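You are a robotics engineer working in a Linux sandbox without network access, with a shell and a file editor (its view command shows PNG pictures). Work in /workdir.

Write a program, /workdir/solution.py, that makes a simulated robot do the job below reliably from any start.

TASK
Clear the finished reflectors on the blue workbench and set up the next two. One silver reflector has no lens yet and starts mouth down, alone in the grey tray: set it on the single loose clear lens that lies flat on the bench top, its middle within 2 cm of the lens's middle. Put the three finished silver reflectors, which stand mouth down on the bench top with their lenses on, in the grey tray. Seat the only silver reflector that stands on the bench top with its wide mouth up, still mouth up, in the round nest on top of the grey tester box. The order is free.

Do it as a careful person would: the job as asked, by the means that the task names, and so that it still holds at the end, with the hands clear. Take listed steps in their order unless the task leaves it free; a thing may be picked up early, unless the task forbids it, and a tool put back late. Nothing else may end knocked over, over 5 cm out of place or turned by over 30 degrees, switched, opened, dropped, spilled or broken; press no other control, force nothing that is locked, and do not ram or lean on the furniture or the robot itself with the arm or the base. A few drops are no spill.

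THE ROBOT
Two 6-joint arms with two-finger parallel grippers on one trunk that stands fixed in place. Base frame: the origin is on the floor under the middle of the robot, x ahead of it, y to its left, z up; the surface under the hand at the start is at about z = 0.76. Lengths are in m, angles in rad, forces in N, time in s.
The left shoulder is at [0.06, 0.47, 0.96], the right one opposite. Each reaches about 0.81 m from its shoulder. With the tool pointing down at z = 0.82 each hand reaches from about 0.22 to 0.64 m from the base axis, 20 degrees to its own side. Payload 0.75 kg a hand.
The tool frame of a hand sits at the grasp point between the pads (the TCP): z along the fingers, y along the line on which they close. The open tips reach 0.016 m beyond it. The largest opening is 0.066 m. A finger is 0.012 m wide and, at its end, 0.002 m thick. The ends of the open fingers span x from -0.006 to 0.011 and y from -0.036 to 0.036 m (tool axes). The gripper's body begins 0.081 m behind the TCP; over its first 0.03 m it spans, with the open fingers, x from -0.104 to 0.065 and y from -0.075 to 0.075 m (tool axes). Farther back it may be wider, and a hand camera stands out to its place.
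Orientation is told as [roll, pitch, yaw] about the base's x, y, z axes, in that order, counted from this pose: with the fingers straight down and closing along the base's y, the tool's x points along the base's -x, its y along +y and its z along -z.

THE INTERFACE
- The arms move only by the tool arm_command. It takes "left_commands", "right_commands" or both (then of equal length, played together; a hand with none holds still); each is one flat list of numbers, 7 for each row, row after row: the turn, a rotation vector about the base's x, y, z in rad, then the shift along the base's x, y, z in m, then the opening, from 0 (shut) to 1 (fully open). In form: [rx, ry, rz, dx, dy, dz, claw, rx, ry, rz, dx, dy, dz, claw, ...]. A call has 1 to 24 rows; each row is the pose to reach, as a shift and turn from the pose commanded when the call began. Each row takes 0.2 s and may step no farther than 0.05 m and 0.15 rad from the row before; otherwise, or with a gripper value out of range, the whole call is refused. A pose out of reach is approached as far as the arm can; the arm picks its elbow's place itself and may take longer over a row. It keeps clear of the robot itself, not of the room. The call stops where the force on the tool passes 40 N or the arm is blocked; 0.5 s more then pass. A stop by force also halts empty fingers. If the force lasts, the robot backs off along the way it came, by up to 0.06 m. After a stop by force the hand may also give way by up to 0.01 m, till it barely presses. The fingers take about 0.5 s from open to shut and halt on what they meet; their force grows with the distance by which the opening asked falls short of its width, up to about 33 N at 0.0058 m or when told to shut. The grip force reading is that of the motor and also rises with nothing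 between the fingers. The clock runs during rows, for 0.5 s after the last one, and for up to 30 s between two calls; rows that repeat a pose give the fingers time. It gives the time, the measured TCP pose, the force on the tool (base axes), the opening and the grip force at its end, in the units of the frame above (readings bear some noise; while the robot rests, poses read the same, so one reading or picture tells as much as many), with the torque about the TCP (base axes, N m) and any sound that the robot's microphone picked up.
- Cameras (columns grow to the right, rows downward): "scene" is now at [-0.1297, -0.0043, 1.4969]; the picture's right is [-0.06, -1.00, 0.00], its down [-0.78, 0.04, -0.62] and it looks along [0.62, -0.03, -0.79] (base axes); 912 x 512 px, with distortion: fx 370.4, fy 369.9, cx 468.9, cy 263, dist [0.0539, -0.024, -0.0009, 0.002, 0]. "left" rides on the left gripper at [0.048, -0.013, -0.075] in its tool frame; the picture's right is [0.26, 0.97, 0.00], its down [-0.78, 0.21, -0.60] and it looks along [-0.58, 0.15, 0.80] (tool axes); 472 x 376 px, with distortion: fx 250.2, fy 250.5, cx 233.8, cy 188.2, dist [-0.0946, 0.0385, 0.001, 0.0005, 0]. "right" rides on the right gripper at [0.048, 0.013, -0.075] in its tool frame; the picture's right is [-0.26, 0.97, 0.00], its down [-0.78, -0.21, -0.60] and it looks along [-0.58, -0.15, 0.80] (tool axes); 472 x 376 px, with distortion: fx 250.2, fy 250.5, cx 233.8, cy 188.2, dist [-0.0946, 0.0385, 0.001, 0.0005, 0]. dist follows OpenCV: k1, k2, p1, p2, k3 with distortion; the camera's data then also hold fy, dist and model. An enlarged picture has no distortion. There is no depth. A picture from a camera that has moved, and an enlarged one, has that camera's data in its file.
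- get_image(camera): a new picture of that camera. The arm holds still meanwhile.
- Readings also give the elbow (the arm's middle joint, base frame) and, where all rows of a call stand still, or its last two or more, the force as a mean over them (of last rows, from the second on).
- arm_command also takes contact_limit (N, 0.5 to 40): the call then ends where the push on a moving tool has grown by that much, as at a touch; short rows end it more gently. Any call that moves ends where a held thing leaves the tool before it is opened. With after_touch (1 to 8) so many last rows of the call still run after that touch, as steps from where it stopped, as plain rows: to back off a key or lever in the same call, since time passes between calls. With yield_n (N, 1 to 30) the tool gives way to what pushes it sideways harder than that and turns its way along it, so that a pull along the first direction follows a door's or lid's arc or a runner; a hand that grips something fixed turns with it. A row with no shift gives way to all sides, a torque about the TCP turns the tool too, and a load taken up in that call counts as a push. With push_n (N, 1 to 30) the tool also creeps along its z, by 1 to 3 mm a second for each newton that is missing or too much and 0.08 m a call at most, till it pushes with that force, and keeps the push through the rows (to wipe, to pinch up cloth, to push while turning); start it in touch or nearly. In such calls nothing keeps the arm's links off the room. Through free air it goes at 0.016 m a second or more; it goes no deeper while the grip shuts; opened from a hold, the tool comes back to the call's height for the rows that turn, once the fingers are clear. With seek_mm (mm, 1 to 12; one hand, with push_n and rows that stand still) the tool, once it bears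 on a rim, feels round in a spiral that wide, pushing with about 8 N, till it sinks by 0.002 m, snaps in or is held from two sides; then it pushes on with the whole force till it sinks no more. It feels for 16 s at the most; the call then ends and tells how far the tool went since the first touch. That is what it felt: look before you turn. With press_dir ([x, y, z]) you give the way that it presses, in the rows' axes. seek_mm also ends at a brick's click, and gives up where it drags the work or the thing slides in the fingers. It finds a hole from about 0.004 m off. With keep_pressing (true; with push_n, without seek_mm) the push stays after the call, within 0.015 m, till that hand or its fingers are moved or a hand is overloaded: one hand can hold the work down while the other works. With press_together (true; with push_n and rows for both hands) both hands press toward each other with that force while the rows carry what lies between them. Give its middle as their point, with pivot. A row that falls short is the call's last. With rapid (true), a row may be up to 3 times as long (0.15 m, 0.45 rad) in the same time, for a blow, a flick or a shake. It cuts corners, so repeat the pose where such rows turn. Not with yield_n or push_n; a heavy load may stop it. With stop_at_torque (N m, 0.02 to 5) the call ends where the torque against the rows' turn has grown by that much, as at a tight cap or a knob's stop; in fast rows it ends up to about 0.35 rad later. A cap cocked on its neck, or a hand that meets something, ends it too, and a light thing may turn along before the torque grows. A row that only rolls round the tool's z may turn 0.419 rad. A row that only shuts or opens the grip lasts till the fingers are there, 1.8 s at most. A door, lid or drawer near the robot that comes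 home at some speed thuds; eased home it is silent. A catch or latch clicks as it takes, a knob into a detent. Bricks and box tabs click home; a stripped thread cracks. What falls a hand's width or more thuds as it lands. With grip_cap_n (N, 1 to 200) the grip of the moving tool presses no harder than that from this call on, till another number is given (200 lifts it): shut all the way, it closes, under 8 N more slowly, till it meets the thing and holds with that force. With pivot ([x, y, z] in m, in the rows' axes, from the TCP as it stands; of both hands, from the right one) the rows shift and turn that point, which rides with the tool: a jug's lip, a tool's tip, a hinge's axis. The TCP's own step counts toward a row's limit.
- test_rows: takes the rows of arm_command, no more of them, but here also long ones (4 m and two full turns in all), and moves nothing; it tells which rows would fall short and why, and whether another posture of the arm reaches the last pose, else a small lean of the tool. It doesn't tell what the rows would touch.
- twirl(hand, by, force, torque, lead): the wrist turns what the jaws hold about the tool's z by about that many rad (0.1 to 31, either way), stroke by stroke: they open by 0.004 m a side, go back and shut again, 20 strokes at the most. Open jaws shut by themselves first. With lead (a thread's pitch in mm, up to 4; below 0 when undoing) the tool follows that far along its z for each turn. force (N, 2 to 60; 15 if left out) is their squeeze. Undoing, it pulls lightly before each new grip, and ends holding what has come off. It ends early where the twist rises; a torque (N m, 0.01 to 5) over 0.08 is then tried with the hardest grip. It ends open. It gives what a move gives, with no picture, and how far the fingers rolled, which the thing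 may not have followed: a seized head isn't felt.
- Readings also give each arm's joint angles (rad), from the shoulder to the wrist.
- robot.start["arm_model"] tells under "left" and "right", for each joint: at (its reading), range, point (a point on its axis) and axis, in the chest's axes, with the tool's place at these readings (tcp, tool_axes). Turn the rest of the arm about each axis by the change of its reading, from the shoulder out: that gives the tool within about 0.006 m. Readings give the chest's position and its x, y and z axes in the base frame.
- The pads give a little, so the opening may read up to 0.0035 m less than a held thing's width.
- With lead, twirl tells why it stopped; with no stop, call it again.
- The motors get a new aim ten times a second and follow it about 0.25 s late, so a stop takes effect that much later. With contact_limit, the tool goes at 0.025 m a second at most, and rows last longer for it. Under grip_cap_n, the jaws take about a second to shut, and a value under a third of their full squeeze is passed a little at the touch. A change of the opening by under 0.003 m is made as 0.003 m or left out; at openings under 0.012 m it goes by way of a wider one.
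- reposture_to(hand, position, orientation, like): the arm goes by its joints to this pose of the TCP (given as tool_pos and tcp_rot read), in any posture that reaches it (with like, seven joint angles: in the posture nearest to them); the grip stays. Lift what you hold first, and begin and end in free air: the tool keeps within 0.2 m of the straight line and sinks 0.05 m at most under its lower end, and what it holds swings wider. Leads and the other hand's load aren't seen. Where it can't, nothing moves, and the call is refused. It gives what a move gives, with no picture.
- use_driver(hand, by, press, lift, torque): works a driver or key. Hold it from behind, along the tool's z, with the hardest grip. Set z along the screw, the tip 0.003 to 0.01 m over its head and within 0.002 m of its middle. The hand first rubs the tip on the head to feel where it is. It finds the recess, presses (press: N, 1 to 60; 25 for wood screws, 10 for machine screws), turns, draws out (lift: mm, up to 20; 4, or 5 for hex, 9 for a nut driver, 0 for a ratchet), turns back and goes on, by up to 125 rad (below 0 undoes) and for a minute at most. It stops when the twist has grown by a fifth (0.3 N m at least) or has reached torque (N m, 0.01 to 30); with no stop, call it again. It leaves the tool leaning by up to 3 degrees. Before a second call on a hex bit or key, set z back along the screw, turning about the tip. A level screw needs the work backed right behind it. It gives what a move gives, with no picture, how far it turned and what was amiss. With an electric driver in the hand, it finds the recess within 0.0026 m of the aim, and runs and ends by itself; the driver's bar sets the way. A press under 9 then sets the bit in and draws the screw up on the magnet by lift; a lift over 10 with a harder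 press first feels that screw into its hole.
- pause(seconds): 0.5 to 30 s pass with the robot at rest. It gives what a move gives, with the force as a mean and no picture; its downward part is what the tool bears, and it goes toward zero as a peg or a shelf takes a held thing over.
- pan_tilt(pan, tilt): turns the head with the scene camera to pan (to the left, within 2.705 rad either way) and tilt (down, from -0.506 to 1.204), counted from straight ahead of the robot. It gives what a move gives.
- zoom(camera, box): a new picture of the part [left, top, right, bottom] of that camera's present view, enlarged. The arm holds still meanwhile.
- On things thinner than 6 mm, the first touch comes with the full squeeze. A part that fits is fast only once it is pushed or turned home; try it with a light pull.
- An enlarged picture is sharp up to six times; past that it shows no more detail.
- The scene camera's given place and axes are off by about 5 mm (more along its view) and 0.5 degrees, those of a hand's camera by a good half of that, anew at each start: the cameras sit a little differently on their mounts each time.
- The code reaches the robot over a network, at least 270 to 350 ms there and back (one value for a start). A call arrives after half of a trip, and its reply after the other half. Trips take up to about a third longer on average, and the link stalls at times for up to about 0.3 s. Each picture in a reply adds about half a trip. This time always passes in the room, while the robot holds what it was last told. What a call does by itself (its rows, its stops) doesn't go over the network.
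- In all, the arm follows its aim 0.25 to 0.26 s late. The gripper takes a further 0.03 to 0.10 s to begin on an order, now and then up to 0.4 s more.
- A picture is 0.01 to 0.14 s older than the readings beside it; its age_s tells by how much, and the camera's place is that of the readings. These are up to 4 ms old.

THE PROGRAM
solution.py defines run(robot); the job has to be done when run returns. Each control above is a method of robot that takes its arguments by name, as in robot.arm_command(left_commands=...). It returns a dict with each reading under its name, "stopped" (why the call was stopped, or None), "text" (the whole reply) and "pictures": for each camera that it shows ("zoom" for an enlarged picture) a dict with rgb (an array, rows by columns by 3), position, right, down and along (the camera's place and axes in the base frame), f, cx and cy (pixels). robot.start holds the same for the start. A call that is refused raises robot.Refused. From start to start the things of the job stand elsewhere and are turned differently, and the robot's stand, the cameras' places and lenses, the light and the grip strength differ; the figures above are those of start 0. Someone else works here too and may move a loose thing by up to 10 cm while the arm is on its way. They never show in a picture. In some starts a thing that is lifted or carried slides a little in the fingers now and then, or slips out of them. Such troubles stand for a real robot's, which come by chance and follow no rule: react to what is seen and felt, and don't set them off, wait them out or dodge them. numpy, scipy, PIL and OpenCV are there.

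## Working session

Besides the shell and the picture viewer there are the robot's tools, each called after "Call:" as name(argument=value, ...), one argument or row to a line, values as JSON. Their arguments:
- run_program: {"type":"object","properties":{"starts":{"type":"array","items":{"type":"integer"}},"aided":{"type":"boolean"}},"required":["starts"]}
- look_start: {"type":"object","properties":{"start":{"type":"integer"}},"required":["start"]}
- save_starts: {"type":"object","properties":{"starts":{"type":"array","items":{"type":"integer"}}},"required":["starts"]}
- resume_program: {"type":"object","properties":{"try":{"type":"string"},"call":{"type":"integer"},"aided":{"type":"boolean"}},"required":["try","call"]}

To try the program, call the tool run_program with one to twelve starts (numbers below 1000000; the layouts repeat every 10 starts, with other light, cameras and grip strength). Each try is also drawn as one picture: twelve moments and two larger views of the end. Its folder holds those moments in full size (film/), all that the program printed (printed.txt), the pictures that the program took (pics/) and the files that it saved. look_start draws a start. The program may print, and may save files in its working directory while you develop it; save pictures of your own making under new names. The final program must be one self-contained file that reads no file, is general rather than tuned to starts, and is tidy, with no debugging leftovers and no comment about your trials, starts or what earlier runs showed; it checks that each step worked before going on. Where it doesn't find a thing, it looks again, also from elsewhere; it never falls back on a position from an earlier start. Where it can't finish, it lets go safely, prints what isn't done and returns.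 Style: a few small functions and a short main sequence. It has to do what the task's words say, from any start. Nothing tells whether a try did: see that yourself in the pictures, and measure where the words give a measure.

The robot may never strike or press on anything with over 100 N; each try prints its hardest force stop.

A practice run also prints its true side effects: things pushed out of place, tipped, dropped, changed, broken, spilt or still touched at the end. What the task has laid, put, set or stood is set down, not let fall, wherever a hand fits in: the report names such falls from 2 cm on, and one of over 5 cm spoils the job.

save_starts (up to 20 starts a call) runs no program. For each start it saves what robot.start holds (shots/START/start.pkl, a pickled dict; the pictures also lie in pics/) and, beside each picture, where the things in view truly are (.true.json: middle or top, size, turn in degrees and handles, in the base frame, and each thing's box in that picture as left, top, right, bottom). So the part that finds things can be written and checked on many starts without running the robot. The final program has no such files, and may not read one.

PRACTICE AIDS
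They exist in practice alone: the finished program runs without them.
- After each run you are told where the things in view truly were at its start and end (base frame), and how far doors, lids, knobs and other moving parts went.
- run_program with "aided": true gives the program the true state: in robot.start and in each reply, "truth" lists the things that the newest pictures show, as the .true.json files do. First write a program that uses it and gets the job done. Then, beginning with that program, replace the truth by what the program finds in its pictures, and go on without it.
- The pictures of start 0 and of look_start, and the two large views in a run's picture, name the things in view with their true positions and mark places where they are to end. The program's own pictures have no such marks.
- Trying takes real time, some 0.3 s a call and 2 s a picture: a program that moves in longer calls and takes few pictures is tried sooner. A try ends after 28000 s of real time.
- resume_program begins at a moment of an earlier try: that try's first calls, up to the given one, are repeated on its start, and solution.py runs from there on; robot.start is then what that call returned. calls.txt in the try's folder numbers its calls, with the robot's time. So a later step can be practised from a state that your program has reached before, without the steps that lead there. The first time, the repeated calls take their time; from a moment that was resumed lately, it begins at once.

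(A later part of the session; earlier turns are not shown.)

View /workdir/v/a.png

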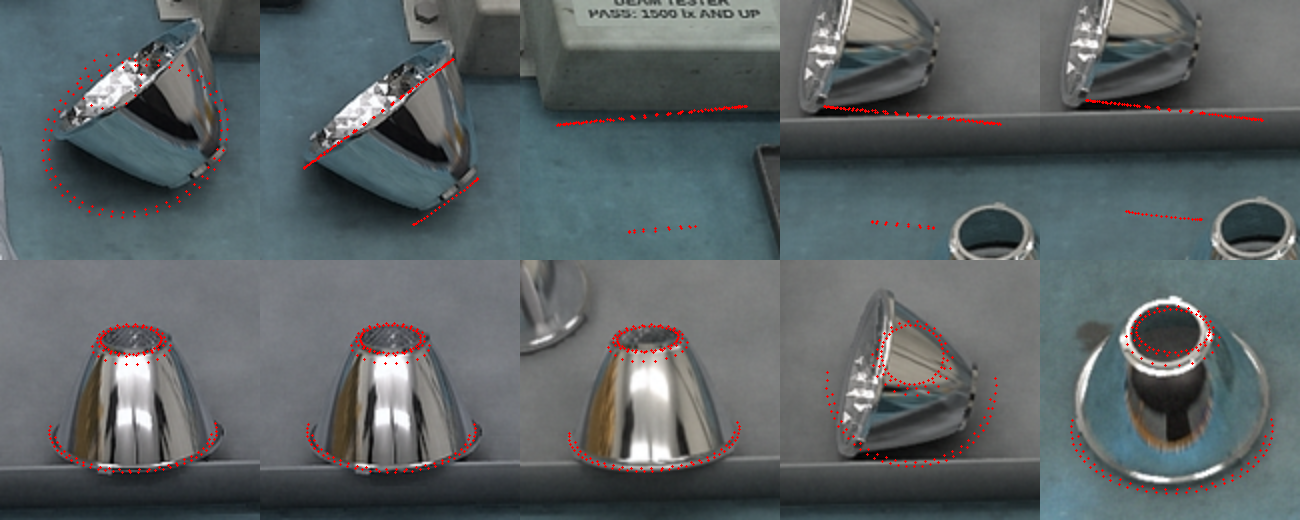

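```bash
cd /workdir && ls && cmp main.py main_v6.py && cat -n main.py | sed -n 1,360p
```

```text
cands.pkl
core.py
dbg.py
ex1.py
ex2.py
ex3.py
ex4.py
ex5.py
fr.py
fr2.py
fr3.py
lib0.py
lv.py
main.py
main_v1.py
main_v2.py
main_v3.py
main_v4.py
main_v5.py
main_v6.py
meas.py
mg.py
mk.py
mount.pkl
pics
runs
shots
show.py
sm.sh
solution.py
st.py
stage.py
start0
t1.py
t10.py
t11.py
t12.py
t13.py
t14.py
t15.py
t16.py
t17.py
t2.py
t3.py
t4.py
t5.py
t6.py
t7.py
t8.py
t9.py
v
vis.py
     1	"""Clears the finished reflectors into the tray and sets up the next two.
     2	
     3	The head camera finds the things by their round edges. A hand camera then measures each reflector
     4	against the fingers, which pinch its wall, because a grip round the cone squeezes it out.
     5	After every move the head looks at the bench again, and whatever is not in its place is moved anew.
     6	"""
     7	from collections import namedtuple
     8	from contextlib import contextmanager, suppress
     9	
    10	import cv2
    11	import numpy as np
    12	from scipy.ndimage import maximum_filter
    13	from scipy.optimize import linear_sum_assignment
    14	from scipy.spatial.transform import Rotation as Rot
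    15	
    16	# The robot; places are those of the left arm, and the right one mirrors them.
    17	UP = np.array([0.0, 0.0, 1.0])
    18	FINGERS_DOWN = np.diag([-1.0, 1.0, -1.0])
    19	SIDE = {"left": 1, "right": -1}
    20	SHOULDER = np.array([0.06, 0.47, 0.96])
    21	PARK = np.array([0.27, 0.40, 1.06])
    22	LOOKOUT = np.array([0.33, 0.2, 1.05])
    23	WRIST_TO_TCP, WRIST_REACH, OPENING = 0.2, 0.594, 0.066
    24	FINGER_TIP = np.array([0.0038, 0.0, 0.0153])
    25	FINGER_CORNERS = np.array([[14.5, 12.8, -12], [9, 0, 15.3], [-1.3, 0, 15.3], [-5.5, 0, -12]]) / 1000
    26	
    27	# The things. A ring is (radius, height over the thing's top, arc in view in degrees, samples).
    28	BENCH, REFLECTOR_HEIGHT, LENS_HEIGHT = 0.76, 0.047, 0.003
    29	TRAY_HALF, TRAY_HEIGHT, TRAY_FLOOR = np.array([0.094, 0.139]), 0.03, 0.004
    30	NEST_HEIGHT, NEST_DEPTH = 0.057, 0.012
    31	NECK_RINGS = [(0.015, 0, 360, 24), (0.0132, 0, 360, 40), (0.017, -0.0032, 200, 12),
    32	              (0.0375, -0.045, 200, 36), (0.0353, -0.045, 170, 24)]
    33	MOUTH_RINGS = [(0.0375, 0, 360, 48), (0.035, 0, 360, 48), (0.0132, -0.047, 360, 16)]
    34	NEST_RINGS = [(0.0242, 0, 360, 36), (0.0312, 0, 360, 36), (0.0066, -0.0112, 360, 16), (0.0106, -0.0112, 360, 16)]
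    35	LENS_RINGS = [(0.0375, 0, 360, 48), (0.035, 0, 360, 48)]
    36	SILHOUETTE = [(0.018, 0.001, 360, 16), (0.039, -0.046, 360, 32)]
    37	
    38	# How a wall is pinched: its place ahead of the axis, its slope, the jaws' gap on the way in, how deep
    39	# the tips go, and how far they shift ahead meanwhile to keep the inner finger's back off the near edge.
    40	Pinch = namedtuple("Pinch", "rings wall slope gap depth drift")
    41	BY_NECK = Pinch(NECK_RINGS, 0.0125, np.radians(31), 0.013, 0.010, 0.18)
    42	BY_MOUTH = Pinch(MOUTH_RINGS, -0.0353, np.radians(23.5), 0.022, 0.019, 0.0)
    43	
    44	Thing = namedtuple("Thing", "top axis")
    45	Tray = namedtuple("Tray", "middle axes")
    46	ON_LENS, IN_NEST, TRIES = 0.012, 0.008, 5
    47	
    48	
    49	class Trouble(Exception):
    50	    """A step did not work."""
    51	
    52	
    53	# ---------------------------------------------------------------- geometry
    54	
    55	def unit(v):
    56	    return v / np.linalg.norm(v)
    57	
    58	
    59	def apart(a, b):
    60	    """Level distance between places."""
    61	    return np.linalg.norm((np.asarray(a) - b)[..., :2], axis=-1)
    62	
    63	
    64	def bearing(v):
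    65	    return np.arctan2(v[1], v[0])
    66	
    67	
    68	def at_height(place, z):
    69	    return np.array([place[0], place[1], z])
    70	
    71	
    72	def yawed(angle):
    73	    return Rot.from_euler("z", angle).as_matrix()
    74	
    75	
    76	def tipped(axis, source=UP):
    77	    """The shortest turn that takes source to axis."""
    78	    return Rot.align_vectors([axis], [source])[0].as_matrix()
    79	
    80	
    81	def leaning(heading, lean):
    82	    """The turn that leans fingers which point straight down toward the heading."""
    83	    return Rot.from_euler("ZY", [heading, -lean]).as_matrix()
    84	
    85	
    86	def upright(thing):
    87	    return thing.axis[2] > 0.99
    88	
    89	
    90	# ---------------------------------------------------------------- fitting outlines to pictures
    91	
    92	def project(pic, points):
    93	    d = np.asarray(points) - pic["position"]
    94	    depth = np.maximum(d @ pic["along"], 1e-3)
    95	    x, y = d @ pic["right"] / depth, d @ pic["down"] / depth
    96	    return np.stack([pic["cx"] + pic["f"] * x, pic["cy"] + pic["f"] * y], -1).astype(np.float32)
    97	
    98	
    99	def onto_height(pic, place, z):
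   100	    """Where the camera's ray through the place has that height."""
   101	    ray = place - pic["position"]
   102	    return pic["position"] + ray * (z - pic["position"][2]) / ray[2]
   103	
   104	
   105	def zoom_on(robot, camera, view, points, margin):
   106	    """An enlarged picture of these points of the camera's present view, with a margin (an angle) round them."""
   107	    size, uv = np.array(view["rgb"].shape[1::-1]), project(view, np.atleast_2d(points))
   108	    half = size * min(0.499, ((np.ptp(uv, axis=0) / 2 + margin * view["f"]) / size).max())
   109	    middle = np.clip((uv.min(0) + uv.max(0)) / 2, half, size - half)
   110	    box = np.r_[middle - half, middle + half].astype(int).tolist()
   111	    return robot.zoom(camera=camera, box=box)["pictures"]["zoom"]
   112	
   113	
   114	def ring_outline(rings, toward):
   115	    """Points and tangents of the rings' arcs that face that way."""
   116	    points, tangents = [], []
   117	    for radius, height, arc, n in rings:
   118	        a = bearing(toward) + np.radians(arc) * ((np.arange(n) + 0.5) / n - 0.5)
   119	        points.append(np.c_[radius * np.cos(a), radius * np.sin(a), np.full(n, height)])
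   120	        tangents.append(np.c_[-np.sin(a), np.cos(a), np.zeros(n)])
   121	    return np.vstack(points), np.vstack(tangents)
   122	
   123	
   124	def line_outline(chains, n):
   125	    """Points and tangents along chains of corners."""
   126	    lines = [(a, b) for chain in chains for a, b in zip(chain, chain[1:])]
   127	    return (np.vstack([np.linspace(a, b, n + 2)[1:-1] for a, b in lines]),
   128	            np.vstack([np.tile(unit(b - a), (n, 1)) for a, b in lines]))
   129	
   130	
   131	def with_edges(pic, known=()):
   132	    """Adds the picture's edges, but for those of known reflectors; at twice their angle, so either contrast counts."""
   133	    grey = cv2.GaussianBlur(np.sqrt(pic["rgb"].astype(np.float32).mean(2) + 4), (0, 0), 1.0)
   134	    gx, gy = cv2.Sobel(grey, cv2.CV_32F, 1, 0), cv2.Sobel(grey, cv2.CV_32F, 0, 1)
   135	    edges = np.dstack([gx * gx - gy * gy, 2 * gx * gy]) / ((np.hypot(gx, gy) + 0.3) ** 1.6)[..., None]
   136	    for top, axis in known:
   137	        rim = project(pic, top + ring_outline(SILHOUETTE, UP)[0] @ tipped(axis).T)
   138	        cv2.fillConvexPoly(edges, cv2.convexHull(rim.round().astype(np.int32)), (0, 0))
   139	    return dict(pic, edges=edges)
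   140	
   141	
   142	def edge_match(pic, edges, points, tangents):
   143	    """How well the edges run along each of the points."""
   144	    uv = project(pic, points)
   145	    tx, ty = np.moveaxis(project(pic, points + 1e-3 * tangents) - uv, -1, 0)
   146	    e = cv2.remap(edges, uv[..., 0], uv[..., 1], cv2.INTER_LINEAR)
   147	    return (e[..., 0] * (ty * ty - tx * tx) - 2 * e[..., 1] * tx * ty) / (tx * tx + ty * ty + 1e-9)
   148	
   149	
   150	def fit_outline(pic, outline, place, turn, spread, wobble):
   151	    """Searches round a guessed pose. Gives place, turn and the share of the outline that lies on edges."""
   152	    rng = np.random.default_rng(0)
   153	    ray = unit(place - pic["position"])
   154	    across = unit(np.cross(ray, UP))
   155	    basis = np.array([across, np.cross(ray, across), ray])
   156	    pixel = np.linalg.norm(place - pic["position"]) / pic["f"]
   157	    prior = np.r_[spread, wobble] + 1e-9
   158	    tries = rng.standard_normal((4000, 6)) * prior * [1, 1, 0.6, 0.6, 0.6, 0.6]
   159	    for step in 0.0022 * 0.72 ** np.arange(11):
   160	        places, turns = place + tries[:, :3] @ basis, Rot.from_rotvec(tries[:, 3:]).as_matrix() @ turn
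   161	        points, tangents = (part @ turns.transpose(0, 2, 1) for part in outline)
   162	        soft = cv2.GaussianBlur(pic["edges"], (0, 0), max(0.7, 0.8 * step / pixel))
   163	        match = edge_match(pic, soft, points + places[:, None], tangents)
   164	        best = np.argsort(-match.mean(1) * (1 - 0.01 * ((tries / prior) ** 2).sum(1)))[:40]
   165	        noise = rng.standard_normal((800, 6)) * step * np.r_[0.7, 0.7, max(2, 250 * prior[2]), 250 * prior[3:]]
   166	        tries = np.vstack([tries[best], np.repeat(tries[best], 20, 0) + noise])
   167	    return places[best[:8]].mean(0), turns[best[0]], np.clip(match[best[0]] / 0.8, 0, 1).mean()
   168	
   169	
   170	def fit_rings(pic, rings, guess, spread, tilt):
   171	    """The thing with these rings near the guess, and the share of them that is seen."""
   172	    turn = tipped(guess.axis)
   173	    outline = ring_outline(rings, (pic["position"] - guess.top) @ turn)
   174	    top, turn, share = fit_outline(pic, outline, guess.top, turn, spread, [tilt, tilt, tilt * (not upright(guess))])
   175	    return Thing(top, turn[:, 2]), share
   176	
   177	
   178	def scan_outline(pic, outline, turn, height, step, count):
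   179	    """The places over the bench where the turned outline matches best, as (match, place)."""
   180	    xs, ys = np.arange(0.24, 0.8, step), np.arange(-0.5, 0.5, step)
   181	    grid = np.stack(np.meshgrid(xs, ys, [height], indexing="ij"), -1)[:, :, 0]
   182	    points, tangents = (part[::2] @ turn.T for part in outline)
   183	    pixel = (pic["position"][2] - height) / -pic["along"][2] / pic["f"]
   184	    soft = cv2.GaussianBlur(pic["edges"], (0, 0), 0.45 * step / pixel)
   185	    match = np.array([edge_match(pic, soft, row[:, None] + points, tangents).mean(1) for row in grid])
   186	    peaks = match == maximum_filter(match, int(0.04 / step))
   187	    return sorted(zip(match[peaks], grid[peaks]), key=lambda peak: -peak[0])[:count]
   188	
   189	
   190	# ---------------------------------------------------------------- finding the things
   191	
   192	def disc(pic, thing, radius):
   193	    """The colours over the thing's top, by angle and radius."""
   194	    r, a = np.meshgrid(np.linspace(0.1, 1, 24) * radius, np.linspace(0, 2 * np.pi, 72))
   195	    uv = project(pic, thing.top + np.stack([r * np.cos(a), r * np.sin(a), 0 * a], -1) @ tipped(thing.axis).T)
   196	    return cv2.remap(pic["rgb"], uv[..., 0], uv[..., 1], cv2.INTER_LINEAR) + 1.0
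   197	
   198	
   199	def blueness(colours, percentile):
   200	    return np.percentile(np.log((colours[..., 1] + colours[..., 2]) / 2 / colours[..., 0]), percentile)
   201	
   202	
   203	def fit_level(pic, rings, height):
   204	    """Candidates for level things with these rings whose tops are at that height, as (thing, share), best first."""
   205	    places = scan_outline(pic, ring_outline(rings, -pic["along"]), np.eye(3), height, 0.003, 10)
   206	    fits = sorted((fit_rings(pic, rings, Thing(place, UP), [0.002] * 3, 0.005) for _, place in places),
   207	                  key=lambda fit: -fit[1])
   208	    return [(Thing(onto_height(pic, thing.top, height), UP), share) for thing, share in fits]
   209	
   210	
   211	def fit_tilted(pic, rings, tilts):
   212	    """Candidates for things with these rings that lean or lie at about one of these angles, best first."""
   213	    fits = []
   214	    for tilt in np.radians(tilts):
   215	        for heading in np.linspace(0, 2 * np.pi, 1 + round(18 * np.sin(tilt)), endpoint=False):
   216	            axis = leaning(heading, tilt)[:, 2]
   217	            outline = ring_outline(rings, -pic["along"] @ tipped(axis))
   218	            fits += [fit_rings(pic, rings, Thing(place, axis), [0.003, 0.003, 0.025], 0.15)
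   219	                     for _, place in scan_outline(pic, outline, tipped(axis), BENCH + 0.055, 0.004, 3)]
   220	    return sorted(fits, key=lambda fit: -fit[1])
   221	
   222	
   223	def has_neck(pic, thing):
   224	    return fit_rings(pic, NECK_RINGS[:2], thing, [0.0005] * 3, 0)[1] > 0.8
   225	
   226	
   227	def has_facets(pic, thing):
   228	    return np.median(abs(np.diff(disc(pic, thing, 0.03).mean(2), axis=0))) > 0.07 * np.median(pic["rgb"].mean(2))
   229	
   230	
   231	def find_necks(pic):
   232	    """The four reflectors that are mouth down."""
   233	    necks = []
   234	    for fit, how in ((fit_level, BENCH + 0.05), (fit_tilted, (0, 20))):
   235	        for thing, share in fit(with_edges(pic, necks), NECK_RINGS, how):
   236	            if share > 0.62 and all(apart(thing.top, neck.top) > 0.04 for neck in necks) and has_neck(pic, thing):
   237	                necks.append(thing)
   238	            if len(necks) == 4:
   239	                return necks
   240	    return None
   241	
   242	
   243	def find_mouth(pic, nest):
   244	    """The reflector with its mouth up, told from the lenses by its facets: at the nest, on the bench or fallen."""
   245	    for fit, how, least, within in ((fit_level, nest.top[2] - NEST_DEPTH + REFLECTOR_HEIGHT, 0.55, 0.04),
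   246	                                    (fit_level, BENCH + REFLECTOR_HEIGHT, 0.68, np.inf),
   247	                                    (fit_tilted, (0, 30, 64), 0.6, np.inf)):
   248	        for thing, share in fit(pic, MOUTH_RINGS, how):
   249	            if share > least and apart(thing.top, nest.top) < within and has_facets(pic, thing):
   250	                return thing
   251	    return None
   252	
   253	
   254	def find_lens(pic, necks):
   255	    """The clear lens that shows the blue bench through it; the first reflector may cover much of it."""
   256	    bench = blueness(cv2.blur(pic["rgb"], (5, 5)) + 1.0, 80)
   257	    for lens, share in fit_level(with_edges(pic, necks), LENS_RINGS, BENCH + LENS_HEIGHT):
   258	        off = apart(lens.top, necks[0].top)
   259	        in_view = off > ON_LENS and share > np.interp(off, (0.03, 0.09), (0.25, 0.7))
   260	        if in_view and blueness(disc(pic, lens, 0.033), 75) > bench - 0.23:
   261	            return lens
   262	    return None
   263	
   264	
   265	def find_nest(pic):
   266	    """The ring with the yellow lamp in it."""
   267	    for nest, share in fit_level(pic, NEST_RINGS, BENCH + NEST_HEIGHT):
   268	        red, _, blue = disc(pic, Thing(nest.top - NEST_DEPTH * UP, UP), 0.004).mean((0, 1))
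   269	        if share > 0.55 and red > 2 * blue:
   270	            return nest
   271	    return None
   272	
   273	
   274	def find_tray(pic):
   275	    """The tray, by its rim and the feet of its long walls."""
   276	    rim = np.c_[TRAY_HALF * [[1, 1], [1, -1], [-1, -1], [-1, 1], [1, 1]], np.zeros(5)]
   277	    foot = 0.98 * rim - (TRAY_HEIGHT - 0.002) * UP
   278	    outline, height = line_outline([rim, foot[:2], foot[2:4]], 24), BENCH + TRAY_HEIGHT
   279	    guesses = [(*scan_outline(pic, outline, turn, height, 0.008, 1)[0], turn)
   280	               for turn in map(yawed, np.radians(np.arange(-90, 90, 6)))]
   281	    _, place, turn = max(guesses, key=lambda guess: guess[0])
   282	    place, turn, share = fit_outline(pic, outline, place, turn, [0.008] * 3, [0, 0, 0.04])
   283	    return Tray(onto_height(pic, place, height), turn) if share > 0.6 else None
   284	
   285	
   286	# ---------------------------------------------------------------- a hand
   287	
   288	class Hand:
   289	    def __init__(self, robot, side):
   290	        self.robot, self.side, self.grip = robot, side, 1.0
   291	        self.mirror = np.array([1, SIDE[side], 1])
   292	        self.shoulder = SHOULDER * self.mirror
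   293	        self.rolled = FINGERS_DOWN @ yawed(SIDE[side] * np.pi / 2)
   294	        self.read(robot.start)
   295	        self.aim = self.rot
   296	        self.view = robot.start["pictures"][side]
   297	        self.mount = np.array([self.view["position"] - self.pos, *self.axes(self.view)]) @ self.rot
   298	        self.mount_error = np.zeros(3)
   299	        self.sightings = []
   300	
   301	    @staticmethod
   302	    def axes(pic):
   303	        return np.array([pic["right"], pic["down"], pic["along"]])
   304	
   305	    def read(self, reply):
   306	        self.pos = np.array(reply[self.side + "_tool_pos"])
   307	        self.rot = Rot.from_euler("xyz", reply[self.side + "_tcp_rot"]).as_matrix() @ FINGERS_DOWN
   308	        self.width = reply[self.side + "_width"]
   309	
   310	    def step(self, shift, turn=np.zeros(3), hold=0, **options):
   311	        """Shifts and turns the commanded pose. Gives the reason if the arm was stopped."""
   312	        n = int(np.ceil(max(1, np.linalg.norm(shift) / 0.03, np.linalg.norm(turn) / 0.12)))
   313	        shares = np.minimum(np.arange(1, n + hold + 1) / n, 1)[:24]
   314	        rows = [[*(turn * share), *(shift * share), self.grip] for share in shares]
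   315	        reply = self.robot.arm_command(**{self.side + "_commands": np.ravel(rows).tolist()}, **options)
   316	        self.read(reply)
   317	        return reply["stopped"]
   318	
   319	    def move(self, pos, rot=None, within=0.02, tries=5):
   320	        """Goes to a pose; each further try adds what the soft joints have left over."""
   321	        self.aim = self.aim if rot is None else rot
   322	        for _ in range(tries):
   323	            if self.step(pos - self.pos, Rot.from_matrix(self.aim @ self.rot.T).as_rotvec()):
   324	                raise Trouble(f"the {self.side} arm has met something")
   325	            if np.linalg.norm(pos - self.pos) < within:
   326	                return
   327	        if np.linalg.norm(pos - self.pos) > within + 0.012:
   328	            raise Trouble(f"the {self.side} arm does not get to its place")
   329	
   330	    def creep(self, pos, stride=0.007, within=0.0015):
   331	        """Keeps to a straight line by short, corrected steps."""
   332	        n = int(np.ceil(np.linalg.norm(pos - self.pos) / stride))
   333	        for point in np.linspace(self.pos, pos, n + 1)[1:-1]:
   334	            self.move(point, within=0.05, tries=1)
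   335	        self.move(pos, within=within, tries=3)
   336	
   337	    def jaws(self, width):
   338	        self.grip = width / OPENING
   339	        self.step(np.zeros(3), hold=2, grip_cap_n=20)
   340	
   341	    def holds(self):
   342	        return self.grip == 0 and self.width > 0.0011
   343	
   344	    def overreach(self, pos, rot):
   345	        return np.linalg.norm(pos - WRIST_TO_TCP * rot[:, 2] - self.shoulder) - WRIST_REACH
   346	
   347	    def park(self):
   348	        """Draws back along the fingers, then goes out of the head camera's view."""
   349	        with suppress(Trouble):
   350	            self.move(self.pos + max(0, 0.98 - self.pos[2]) * self.aim[:, 2] / self.aim[2, 2])
   351	        self.move(PARK * self.mirror, self.rolled)
   352	
   353	    def picture(self, points, margin):
   354	        offset, right, down, along = self.mount @ self.rot.T
   355	        view = dict(self.view, position=self.pos + offset, right=right, down=down, along=along)
   356	        pic = zoom_on(self.robot, self.side, view, points, margin)
   357	        self.rot = Rot.from_matrix(self.axes(pic).T @ self.mount[1:]).as_matrix()
   358	        self.pos = pic["position"] - self.rot @ self.mount[0]
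   359	        return with_edges(dict(pic, position=pic["position"] - self.rot @ self.mount_error))
   360	
```

```bash
cd /workdir && cat -n main.py | sed -n 360,720p
```

```text
   360	
   361	    def calibrate(self):
   362	        """Measures where the camera really sits, from the open fingers seen against several backgrounds."""
   363	        errors = []
   364	        for lean in (0.3, 0.6, 0.9):
   365	            self.move(LOOKOUT * self.mirror, leaning(0, lean) @ FINGERS_DOWN)
   366	            finger = FINGER_CORNERS + [0, self.width / 2, 0]
   367	            pic = self.picture(self.pos + self.rot @ FINGER_TIP, 0.45)
   368	            outline = line_outline([finger, finger * [1, -1, 1]], 14)
   369	            place, _, share = fit_outline(pic, outline, self.pos, self.rot, [0.004] * 3, [0, 0, 0])
   370	            if share > 0.6:
   371	                errors.append((place - self.pos) @ self.rot)
   372	        self.mount_error = np.median(errors or [self.mount_error], 0)
   373	
   374	    def measure(self, rings, guess, spread, tilt, least):
   375	        """The thing near the guess, as the hand's camera sees it."""
   376	        pic = self.picture(guess.top + ring_outline(rings, UP)[0] @ tipped(guess.axis).T, 0.03 + 12 * spread)
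   377	        thing, share = fit_rings(pic, rings, guess, [spread, spread, min(spread, 0.008)], tilt)
   378	        if share < least:
   379	            raise Trouble(f"the {self.side} hand does not see the thing where it should be")
   380	        return thing
   381	
   382	    def own_frame(self, thing):
   383	        """A thing seen by the head, in terms of this arm's readings, going by the nearest one that both have seen."""
   384	        if not self.sightings:
   385	            return thing
   386	        by_head, by_hand = min(reversed(self.sightings), key=lambda pair: apart(pair[0].top, thing.top))
   387	        return Thing(thing.top + by_hand.top - by_head.top, tipped(by_hand.axis) @ thing.axis)
   388	
   389	
   390	def views(hand, y):
   391	    """Pictures of the bench round that y: the head's, again with the head turned, then the hand's from above."""
   392	    for pan in (0.0, 0.15, -0.15):
   393	        hand.robot.pan_tilt(pan=pan, tilt=0.9)
   394	        view = hand.robot.get_image(camera="scene")["pictures"]["scene"]
   395	        yield with_edges(zoom_on(hand.robot, "scene", view, [0.47, y + 0.6 * pan, BENCH], 0.231))
   396	    for x in (0.33, 0.45):
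   397	        hand.grip = 1.0
   398	        hand.move(np.array([x, y, 0.99]), leaning(0, 0.5) @ FINGERS_DOWN)
   399	        pic = hand.picture(at_height(hand.pos, BENCH), 1)
   400	        hand.park()
   401	        middle = at_height(pic["position"], BENCH)
   402	        yield dict(pic, position=pic["position"] + middle - hand.own_frame(Thing(middle, UP)).top)
   403	
   404	
   405	def search(hand, y, what, finder):
   406	    for pic in views(hand, y):
   407	        found = finder(pic)
   408	        if found is not None:
   409	            return found
   410	    raise Trouble(f"cannot find {what}")
   411	
   412	
   413	# ---------------------------------------------------------------- picking up and setting down
   414	
   415	def pinch_pose(hand, pinch, thing, heading, depth):
   416	    """The tool's pose with the finger tips that deep astride the reflector's wall."""
   417	    lean = tipped(thing.axis) @ leaning(heading, pinch.slope)
   418	    edge = thing.top + tipped(thing.axis) @ yawed(heading) @ [pinch.wall, 0, 0]
   419	    tips = edge + lean @ [pinch.drift * max(depth, 0), 0, -depth]
   420	    rot = lean @ hand.rolled
   421	    if rot[:, 1] @ unit(at_height(thing.top, 0)) * SIDE[hand.side] < 0:
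   422	        rot = rot @ yawed(np.pi)
   423	    return tips - rot @ FINGER_TIP, rot
   424	
   425	
   426	def usual_heading(hand, pinch, place):
   427	    """As far as the reach allows, the wrist keeps toward the trunk: bent, and off the things at the bench's ends."""
   428	    thing = Thing(at_height(place, BENCH + 0.07), UP)
   429	    for heading in np.linspace(bearing(place), bearing(place - hand.shoulder), 9):
   430	        if hand.overreach(*pinch_pose(hand, pinch, thing, heading, 0)) < -0.1:
   431	            break
   432	    return heading
   433	
   434	
   435	def choose_grasp(hand, pinch, thing):
   436	    """The pinch and heading nearest to the usual ones that the arm reaches with the hand well above the bench."""
   437	    usual = usual_heading(hand, pinch, thing.top)
   438	    for extra in np.radians([0, 4, 8, 12]):
   439	        steeper = pinch._replace(slope=pinch.slope + extra)
   440	        for swing in np.radians(sorted(range(-180, 180, 10), key=abs)):
   441	            pos, rot = pinch_pose(hand, steeper, thing, usual + swing, pinch.depth)
   442	            if rot[2, 2] < -0.7 and hand.overreach(pos, rot) < 0:
   443	                return steeper, usual + swing
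   444	    raise Trouble("the reflector is out of reach")
   445	
   446	
   447	def inspect(hand, pinch, rings, seen, rise=0.0):
   448	    """Measures from close by what the head has seen, and notes how the two differ."""
   449	    guess = hand.own_frame(seen)
   450	    pinch, heading = choose_grasp(hand, pinch, guess)
   451	    pos, rot = pinch_pose(hand, pinch, Thing(guess.top + rise * UP, guess.axis), heading, -0.06)
   452	    hand.grip = 0.8
   453	    hand.move(at_height(pos - 0.06 * rot[:, 2], max(pos[2] + 0.05, 0.94)), rot)
   454	    hand.move(pos)
   455	    thing = hand.measure(rings, guess, 0.014, 0.07, 0.6)
   456	    if seen.axis is UP:
   457	        if hand.sightings and apart(thing.top, guess.top) > 0.018:
   458	            hand.sightings.clear()
   459	            raise Trouble("something has been moved")
   460	        hand.sightings.append((seen, thing))
   461	    return thing
   462	
   463	
   464	def pick(hand, pinch, seen):
   465	    """Pinches and lifts the reflector that the head has seen. Gives it in the tool's frame."""
   466	    thing = inspect(hand, pinch, pinch.rings, seen)
   467	    pinch, heading = choose_grasp(hand, pinch, thing)
   468	    hand.grip = pinch.gap / OPENING
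   469	    for depth, within in ((-0.024, 0.007), (-0.01, 0.004)):
   470	        hand.move(*pinch_pose(hand, pinch, thing, heading, depth), within=within)
   471	        thing = hand.measure(pinch.rings, thing, 0.004, 0.02, 0.5)
   472	    for depth in (0.0, pinch.depth):
   473	        hand.creep(pinch_pose(hand, pinch, thing, heading, depth)[0], 0.005)
   474	    hand.jaws(0)
   475	    held = Thing((thing.top - hand.pos) @ hand.rot, thing.axis @ hand.rot)
   476	    hand.creep(hand.pos + 0.014 * UP, within=0.004)
   477	    return check_hold(hand, pinch, held)
   478	
   479	
   480	def check_hold(hand, pinch, held):
   481	    """Measures anew how the reflector sits in the fingers."""
   482	    if not hand.holds():
   483	        raise Trouble("the fingers are empty")
   484	    thing = hand.measure(pinch.rings, Thing(hand.pos + hand.rot @ held.top, hand.rot @ held.axis), 0.005, 0.08, 0.42)
   485	    return Thing((thing.top - hand.pos) @ hand.rot, thing.axis @ hand.rot)
   486	
   487	
   488	def holding_pose(hand, pinch, held, bottom):
   489	    """The tool's pose that stands the held reflector there, tipped a little where the reach needs it."""
   490	    top, axis = hand.own_frame(Thing(bottom + REFLECTOR_HEIGHT * UP, UP))
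   491	    righted = tipped(UP, hand.aim @ held.axis) @ hand.aim
   492	    now = bearing(righted[:, 2])
   493	    heading = now + np.clip(bearing(yawed(usual_heading(hand, pinch, bottom) - now)[:, 0]), -1.5, 1.5)
   494	    for extra in np.radians(np.arange(13)):
   495	        rot = tipped(axis) @ leaning(heading, extra) @ yawed(-now) @ righted
   496	        if hand.overreach(top - rot @ held.top, rot) < -0.002:
   497	            return top - rot @ held.top, rot
   498	    raise Trouble("the place is out of reach")
   499	
   500	
   501	def way_round(start, goal, obstacles):
   502	    """The point to pass on the shortest way that keeps clear of the obstacles, or None if there is none."""
   503	    middle = (start + goal) / 2
   504	    vias = middle + np.mgrid[-0.1:0.101:0.02, -0.1:0.101:0.02, 0:1].reshape(3, -1).T
   505	    for via in sorted(vias, key=lambda p: apart(p, start) + apart(p, goal) + 0.1 * apart(p, middle)):
   506	        way = np.vstack([np.linspace(start, via, 20), np.linspace(via, goal, 20)])
   507	        inward = abs(via[1]) <= max(abs(start[1]), abs(goal[1]))
   508	        if inward and all(apart(way, obstacle.top).min() > 0.072 for obstacle in obstacles):
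   509	            return via
   510	    return None
   511	
   512	
   513	def carry(hand, pinch, held, start, goal, height, obstacles):
   514	    """Carries the reflector over the goal with its bottom at that height, or over the obstacles if it must."""
   515	    via = way_round(start, goal, obstacles)
   516	    if via is None:
   517	        via, height = (start + goal) / 2, max(height, BENCH + 0.066)
   518	    lifted = holding_pose(hand, pinch, held, at_height(start, height))
   519	    hand.creep(at_height(hand.pos, max(lifted[0][2], hand.pos[2])), 0.012, 0.004)
   520	    if not upright(Thing(start, hand.rot @ held.axis)):
   521	        hand.move(*lifted)
   522	    for place, within in ((via, 0.02), (goal, 0.005)):
   523	        if not hand.holds():
   524	            raise Trouble("the fingers are empty")
   525	        hand.move(*holding_pose(hand, pinch, held, at_height(place, height)), within=within)
   526	    return check_hold(hand, pinch, held)
   527	
   528	
   529	def lower(hand, place, travel):
   530	    """Goes down over the place till the held thing bears, which shows as the hand stays behind its command."""
   531	    start = hand.pos[2]
   532	    for asked in np.arange(0.003, travel, 0.003):
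   533	        if hand.step(at_height(0.7 * (place - hand.pos), -0.003)) or asked - (start - hand.pos[2]) > 0.005:
   534	            return True
   535	        if not hand.holds():
   536	            break
   537	    return False
   538	
   539	
   540	def set_down(hand, pinch, held, goal):
   541	    """Stands the held reflector with its bottom at the goal."""
   542	    pos, rot = holding_pose(hand, pinch, held, goal)
   543	    hand.move(at_height(pos, hand.pos[2]), rot, within=0.003)
   544	    hand.creep(pos + 0.011 * UP, within=0.003)
   545	    if not lower(hand, pos, 0.035):
   546	        raise Trouble("the reflector does not come to bear")
   547	
   548	
   549	def let_go(hand, pinch):
   550	    """Eases off, opens just enough and rises straight out, since a slanting way would drag the reflector along."""
   551	    hand.step(0.008 * UP)
   552	    hand.jaws(0.7 * pinch.gap)
   553	    way_out = unit(UP - 0.4 * hand.aim[:, 2])
   554	    hand.creep(hand.pos + 0.005 * way_out, within=0.0025)
   555	    hand.grip = pinch.gap / OPENING
   556	    hand.creep(hand.pos + 1.2 * pinch.depth * way_out, 0.006, 0.004)
   557	    hand.move(hand.pos + 0.04 * way_out)
   558	
   559	
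   560	@contextmanager
   561	def attempt(hand, pinch):
   562	    """However the steps within end, the hand lets go of what it holds on firm ground, and parks."""
   563	    try:
   564	        yield
   565	    except (Trouble, hand.robot.Refused) as trouble:
   566	        print(f"A step failed: {trouble}.")
   567	        if hand.holds():
   568	            hand.step(-0.03 * UP, contact_limit=18)
   569	            lower(hand, hand.pos, 0.12)
   570	    with suppress(Trouble):
   571	        let_go(hand, pinch)
   572	    hand.park()
   573	
   574	
   575	def transfer(hand, pinch, seen, goal, height, obstacles=()):
   576	    held = pick(hand, pinch, seen)
   577	    held = carry(hand, pinch, held, seen.top, goal, height, obstacles)
   578	    set_down(hand, pinch, held, goal)
   579	
   580	
   581	# ---------------------------------------------------------------- the job
   582	
   583	def in_tray(tray, reflector):
   584	    return upright(reflector) and (abs((reflector.top - tray.middle) @ tray.axes)[:2] < TRAY_HALF - 0.025).all()
   585	
   586	
   587	def on_lens(reflector, lens):
   588	    return upright(reflector) and apart(reflector.top, lens.top) < ON_LENS
   589	
   590	
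   591	def in_nest(reflector, nest):
   592	    return upright(reflector) and apart(reflector.top, nest.top) < IN_NEST
   593	
   594	
   595	def tray_spot(hand, tray, others, count):
   596	    """Packs that many more reflectors as near to the arm as they fit; gives the farthest of their spots."""
   597	    grid = np.mgrid[-1:1:19j, -1:1:37j, 0:1].reshape(3, -1).T * np.r_[TRAY_HALF - 0.051, 0]
   598	    spots = at_height(tray.middle, BENCH + TRAY_FLOOR) + grid @ tray.axes.T
   599	    for other in others:
   600	        spots = spots[apart(spots, other.top) > 0.082]
   601	    if not len(spots):
   602	        raise Trouble("the tray has no room")
   603	    while count and len(spots):
   604	        spot = spots[np.argmin(apart(spots, hand.shoulder))]
   605	        spots, count = spots[apart(spots, spot) > 0.084], count - 1
   606	    return spot
   607	
   608	
   609	def bare_first(necks, tray, expected):
   610	    """The reflectors in the order of their expected places, or at first sight with the one in the tray first."""
   611	    tops = np.array([neck.top for neck in necks])
   612	    if expected is None:
   613	        return [necks[i] for i in np.argsort(apart(tops, tray.middle))]
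   614	    return [necks[i] for i in linear_sum_assignment(np.sqrt(apart(np.array(expected)[:, None], tops)))[1]]
   615	
   616	
   617	def survey(hand, expected, last_lens):
   618	    """The tray, the mouth-down reflectors with the bare one first, and the lens, as last seen if it is covered."""
   619	    def finder(pic):
   620	        tray, necks = find_tray(pic), find_necks(pic)
   621	        if tray is None or necks is None:
   622	            return None
   623	        necks = bare_first(necks, tray, expected)
   624	        lens = find_lens(pic, necks) or last_lens
   625	        return lens and (tray, necks, lens)
   626	
   627	    return search(hand, 0.14, "the tray, the lens and four mouth-down reflectors", finder)
   628	
   629	
   630	def clear_bench(hand):
   631	    """Sets the bare reflector on the lens and the finished ones in the tray."""
   632	    expected, lens, tries = None, None, [TRIES] * 4
   633	    while True:
   634	        tray, necks, lens = survey(hand, expected, lens)
   635	        expected = [neck.top for neck in necks]
   636	        waiting = sorted((i for i in (1, 2, 3) if not in_tray(tray, necks[i])),
   637	                         key=lambda i: apart(necks[i].top, tray.middle))
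   638	        wrong = ([] if on_lens(necks[0], lens) else [0]) + waiting
   639	        i = next((i for i in wrong if tries[i]), None)
   640	        if i is None:
   641	            break
   642	        tries[i], others = tries[i] - 1, necks[:i] + necks[i + 1:]
   643	        with attempt(hand, BY_NECK):
   644	            goal = tray_spot(hand, tray, others, len(waiting)) if i else lens.top
   645	            if i == 0 and apart(necks[0].top, lens.top) > 0.08:
   646	                inspect(hand, BY_NECK, LENS_RINGS, lens, 0.02)
   647	                hand.move(hand.pos + 0.04 * UP)
   648	            transfer(hand, BY_NECK, necks[i], goal, BENCH + 0.043, others)
   649	            expected[i] = goal
   650	    if wrong:
   651	        raise Trouble(f"{len(wrong)} of them could not be put in place")
   652	
   653	
   654	def seat_in_nest(hand):
   655	    """Seats the mouth-up reflector in the tester's nest."""
   656	    nest = search(hand, -0.24, "the tester's nest", find_nest)
   657	    for tries_left in range(TRIES, -1, -1):
   658	        reflector = search(hand, -0.24, "the mouth-up reflector", lambda pic: find_mouth(pic, nest))
   659	        if in_nest(reflector, nest):
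   660	            return
   661	        if tries_left:
   662	            with attempt(hand, BY_MOUTH):
   663	                if not hand.sightings:
   664	                    inspect(hand, BY_MOUTH, NEST_RINGS, nest)
   665	                    hand.move(hand.pos + 0.04 * UP)
   666	                transfer(hand, BY_MOUTH, reflector, nest.top - NEST_DEPTH * UP, nest.top[2] + 0.012)
   667	    raise Trouble("it does not sit in the nest")
   668	
   669	
   670	@contextmanager
   671	def reported(robot, what):
   672	    try:
   673	        yield
   674	    except (Trouble, robot.Refused) as trouble:
   675	        print(f"Not done: {what} ({trouble}).")
   676	
   677	
   678	def run(robot):
   679	    left, right = Hand(robot, "left"), Hand(robot, "right")
   680	    for hand in (left, right):
   681	        with reported(robot, f"getting the {hand.side} hand ready"):
   682	            hand.calibrate()
   683	            hand.park()
   684	    with reported(robot, "seating the mouth-up reflector in the nest"):
   685	        seat_in_nest(right)
   686	    with reported(robot, "putting the bare reflector on the lens and the finished ones in the tray"):
   687	        clear_bench(left)
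```

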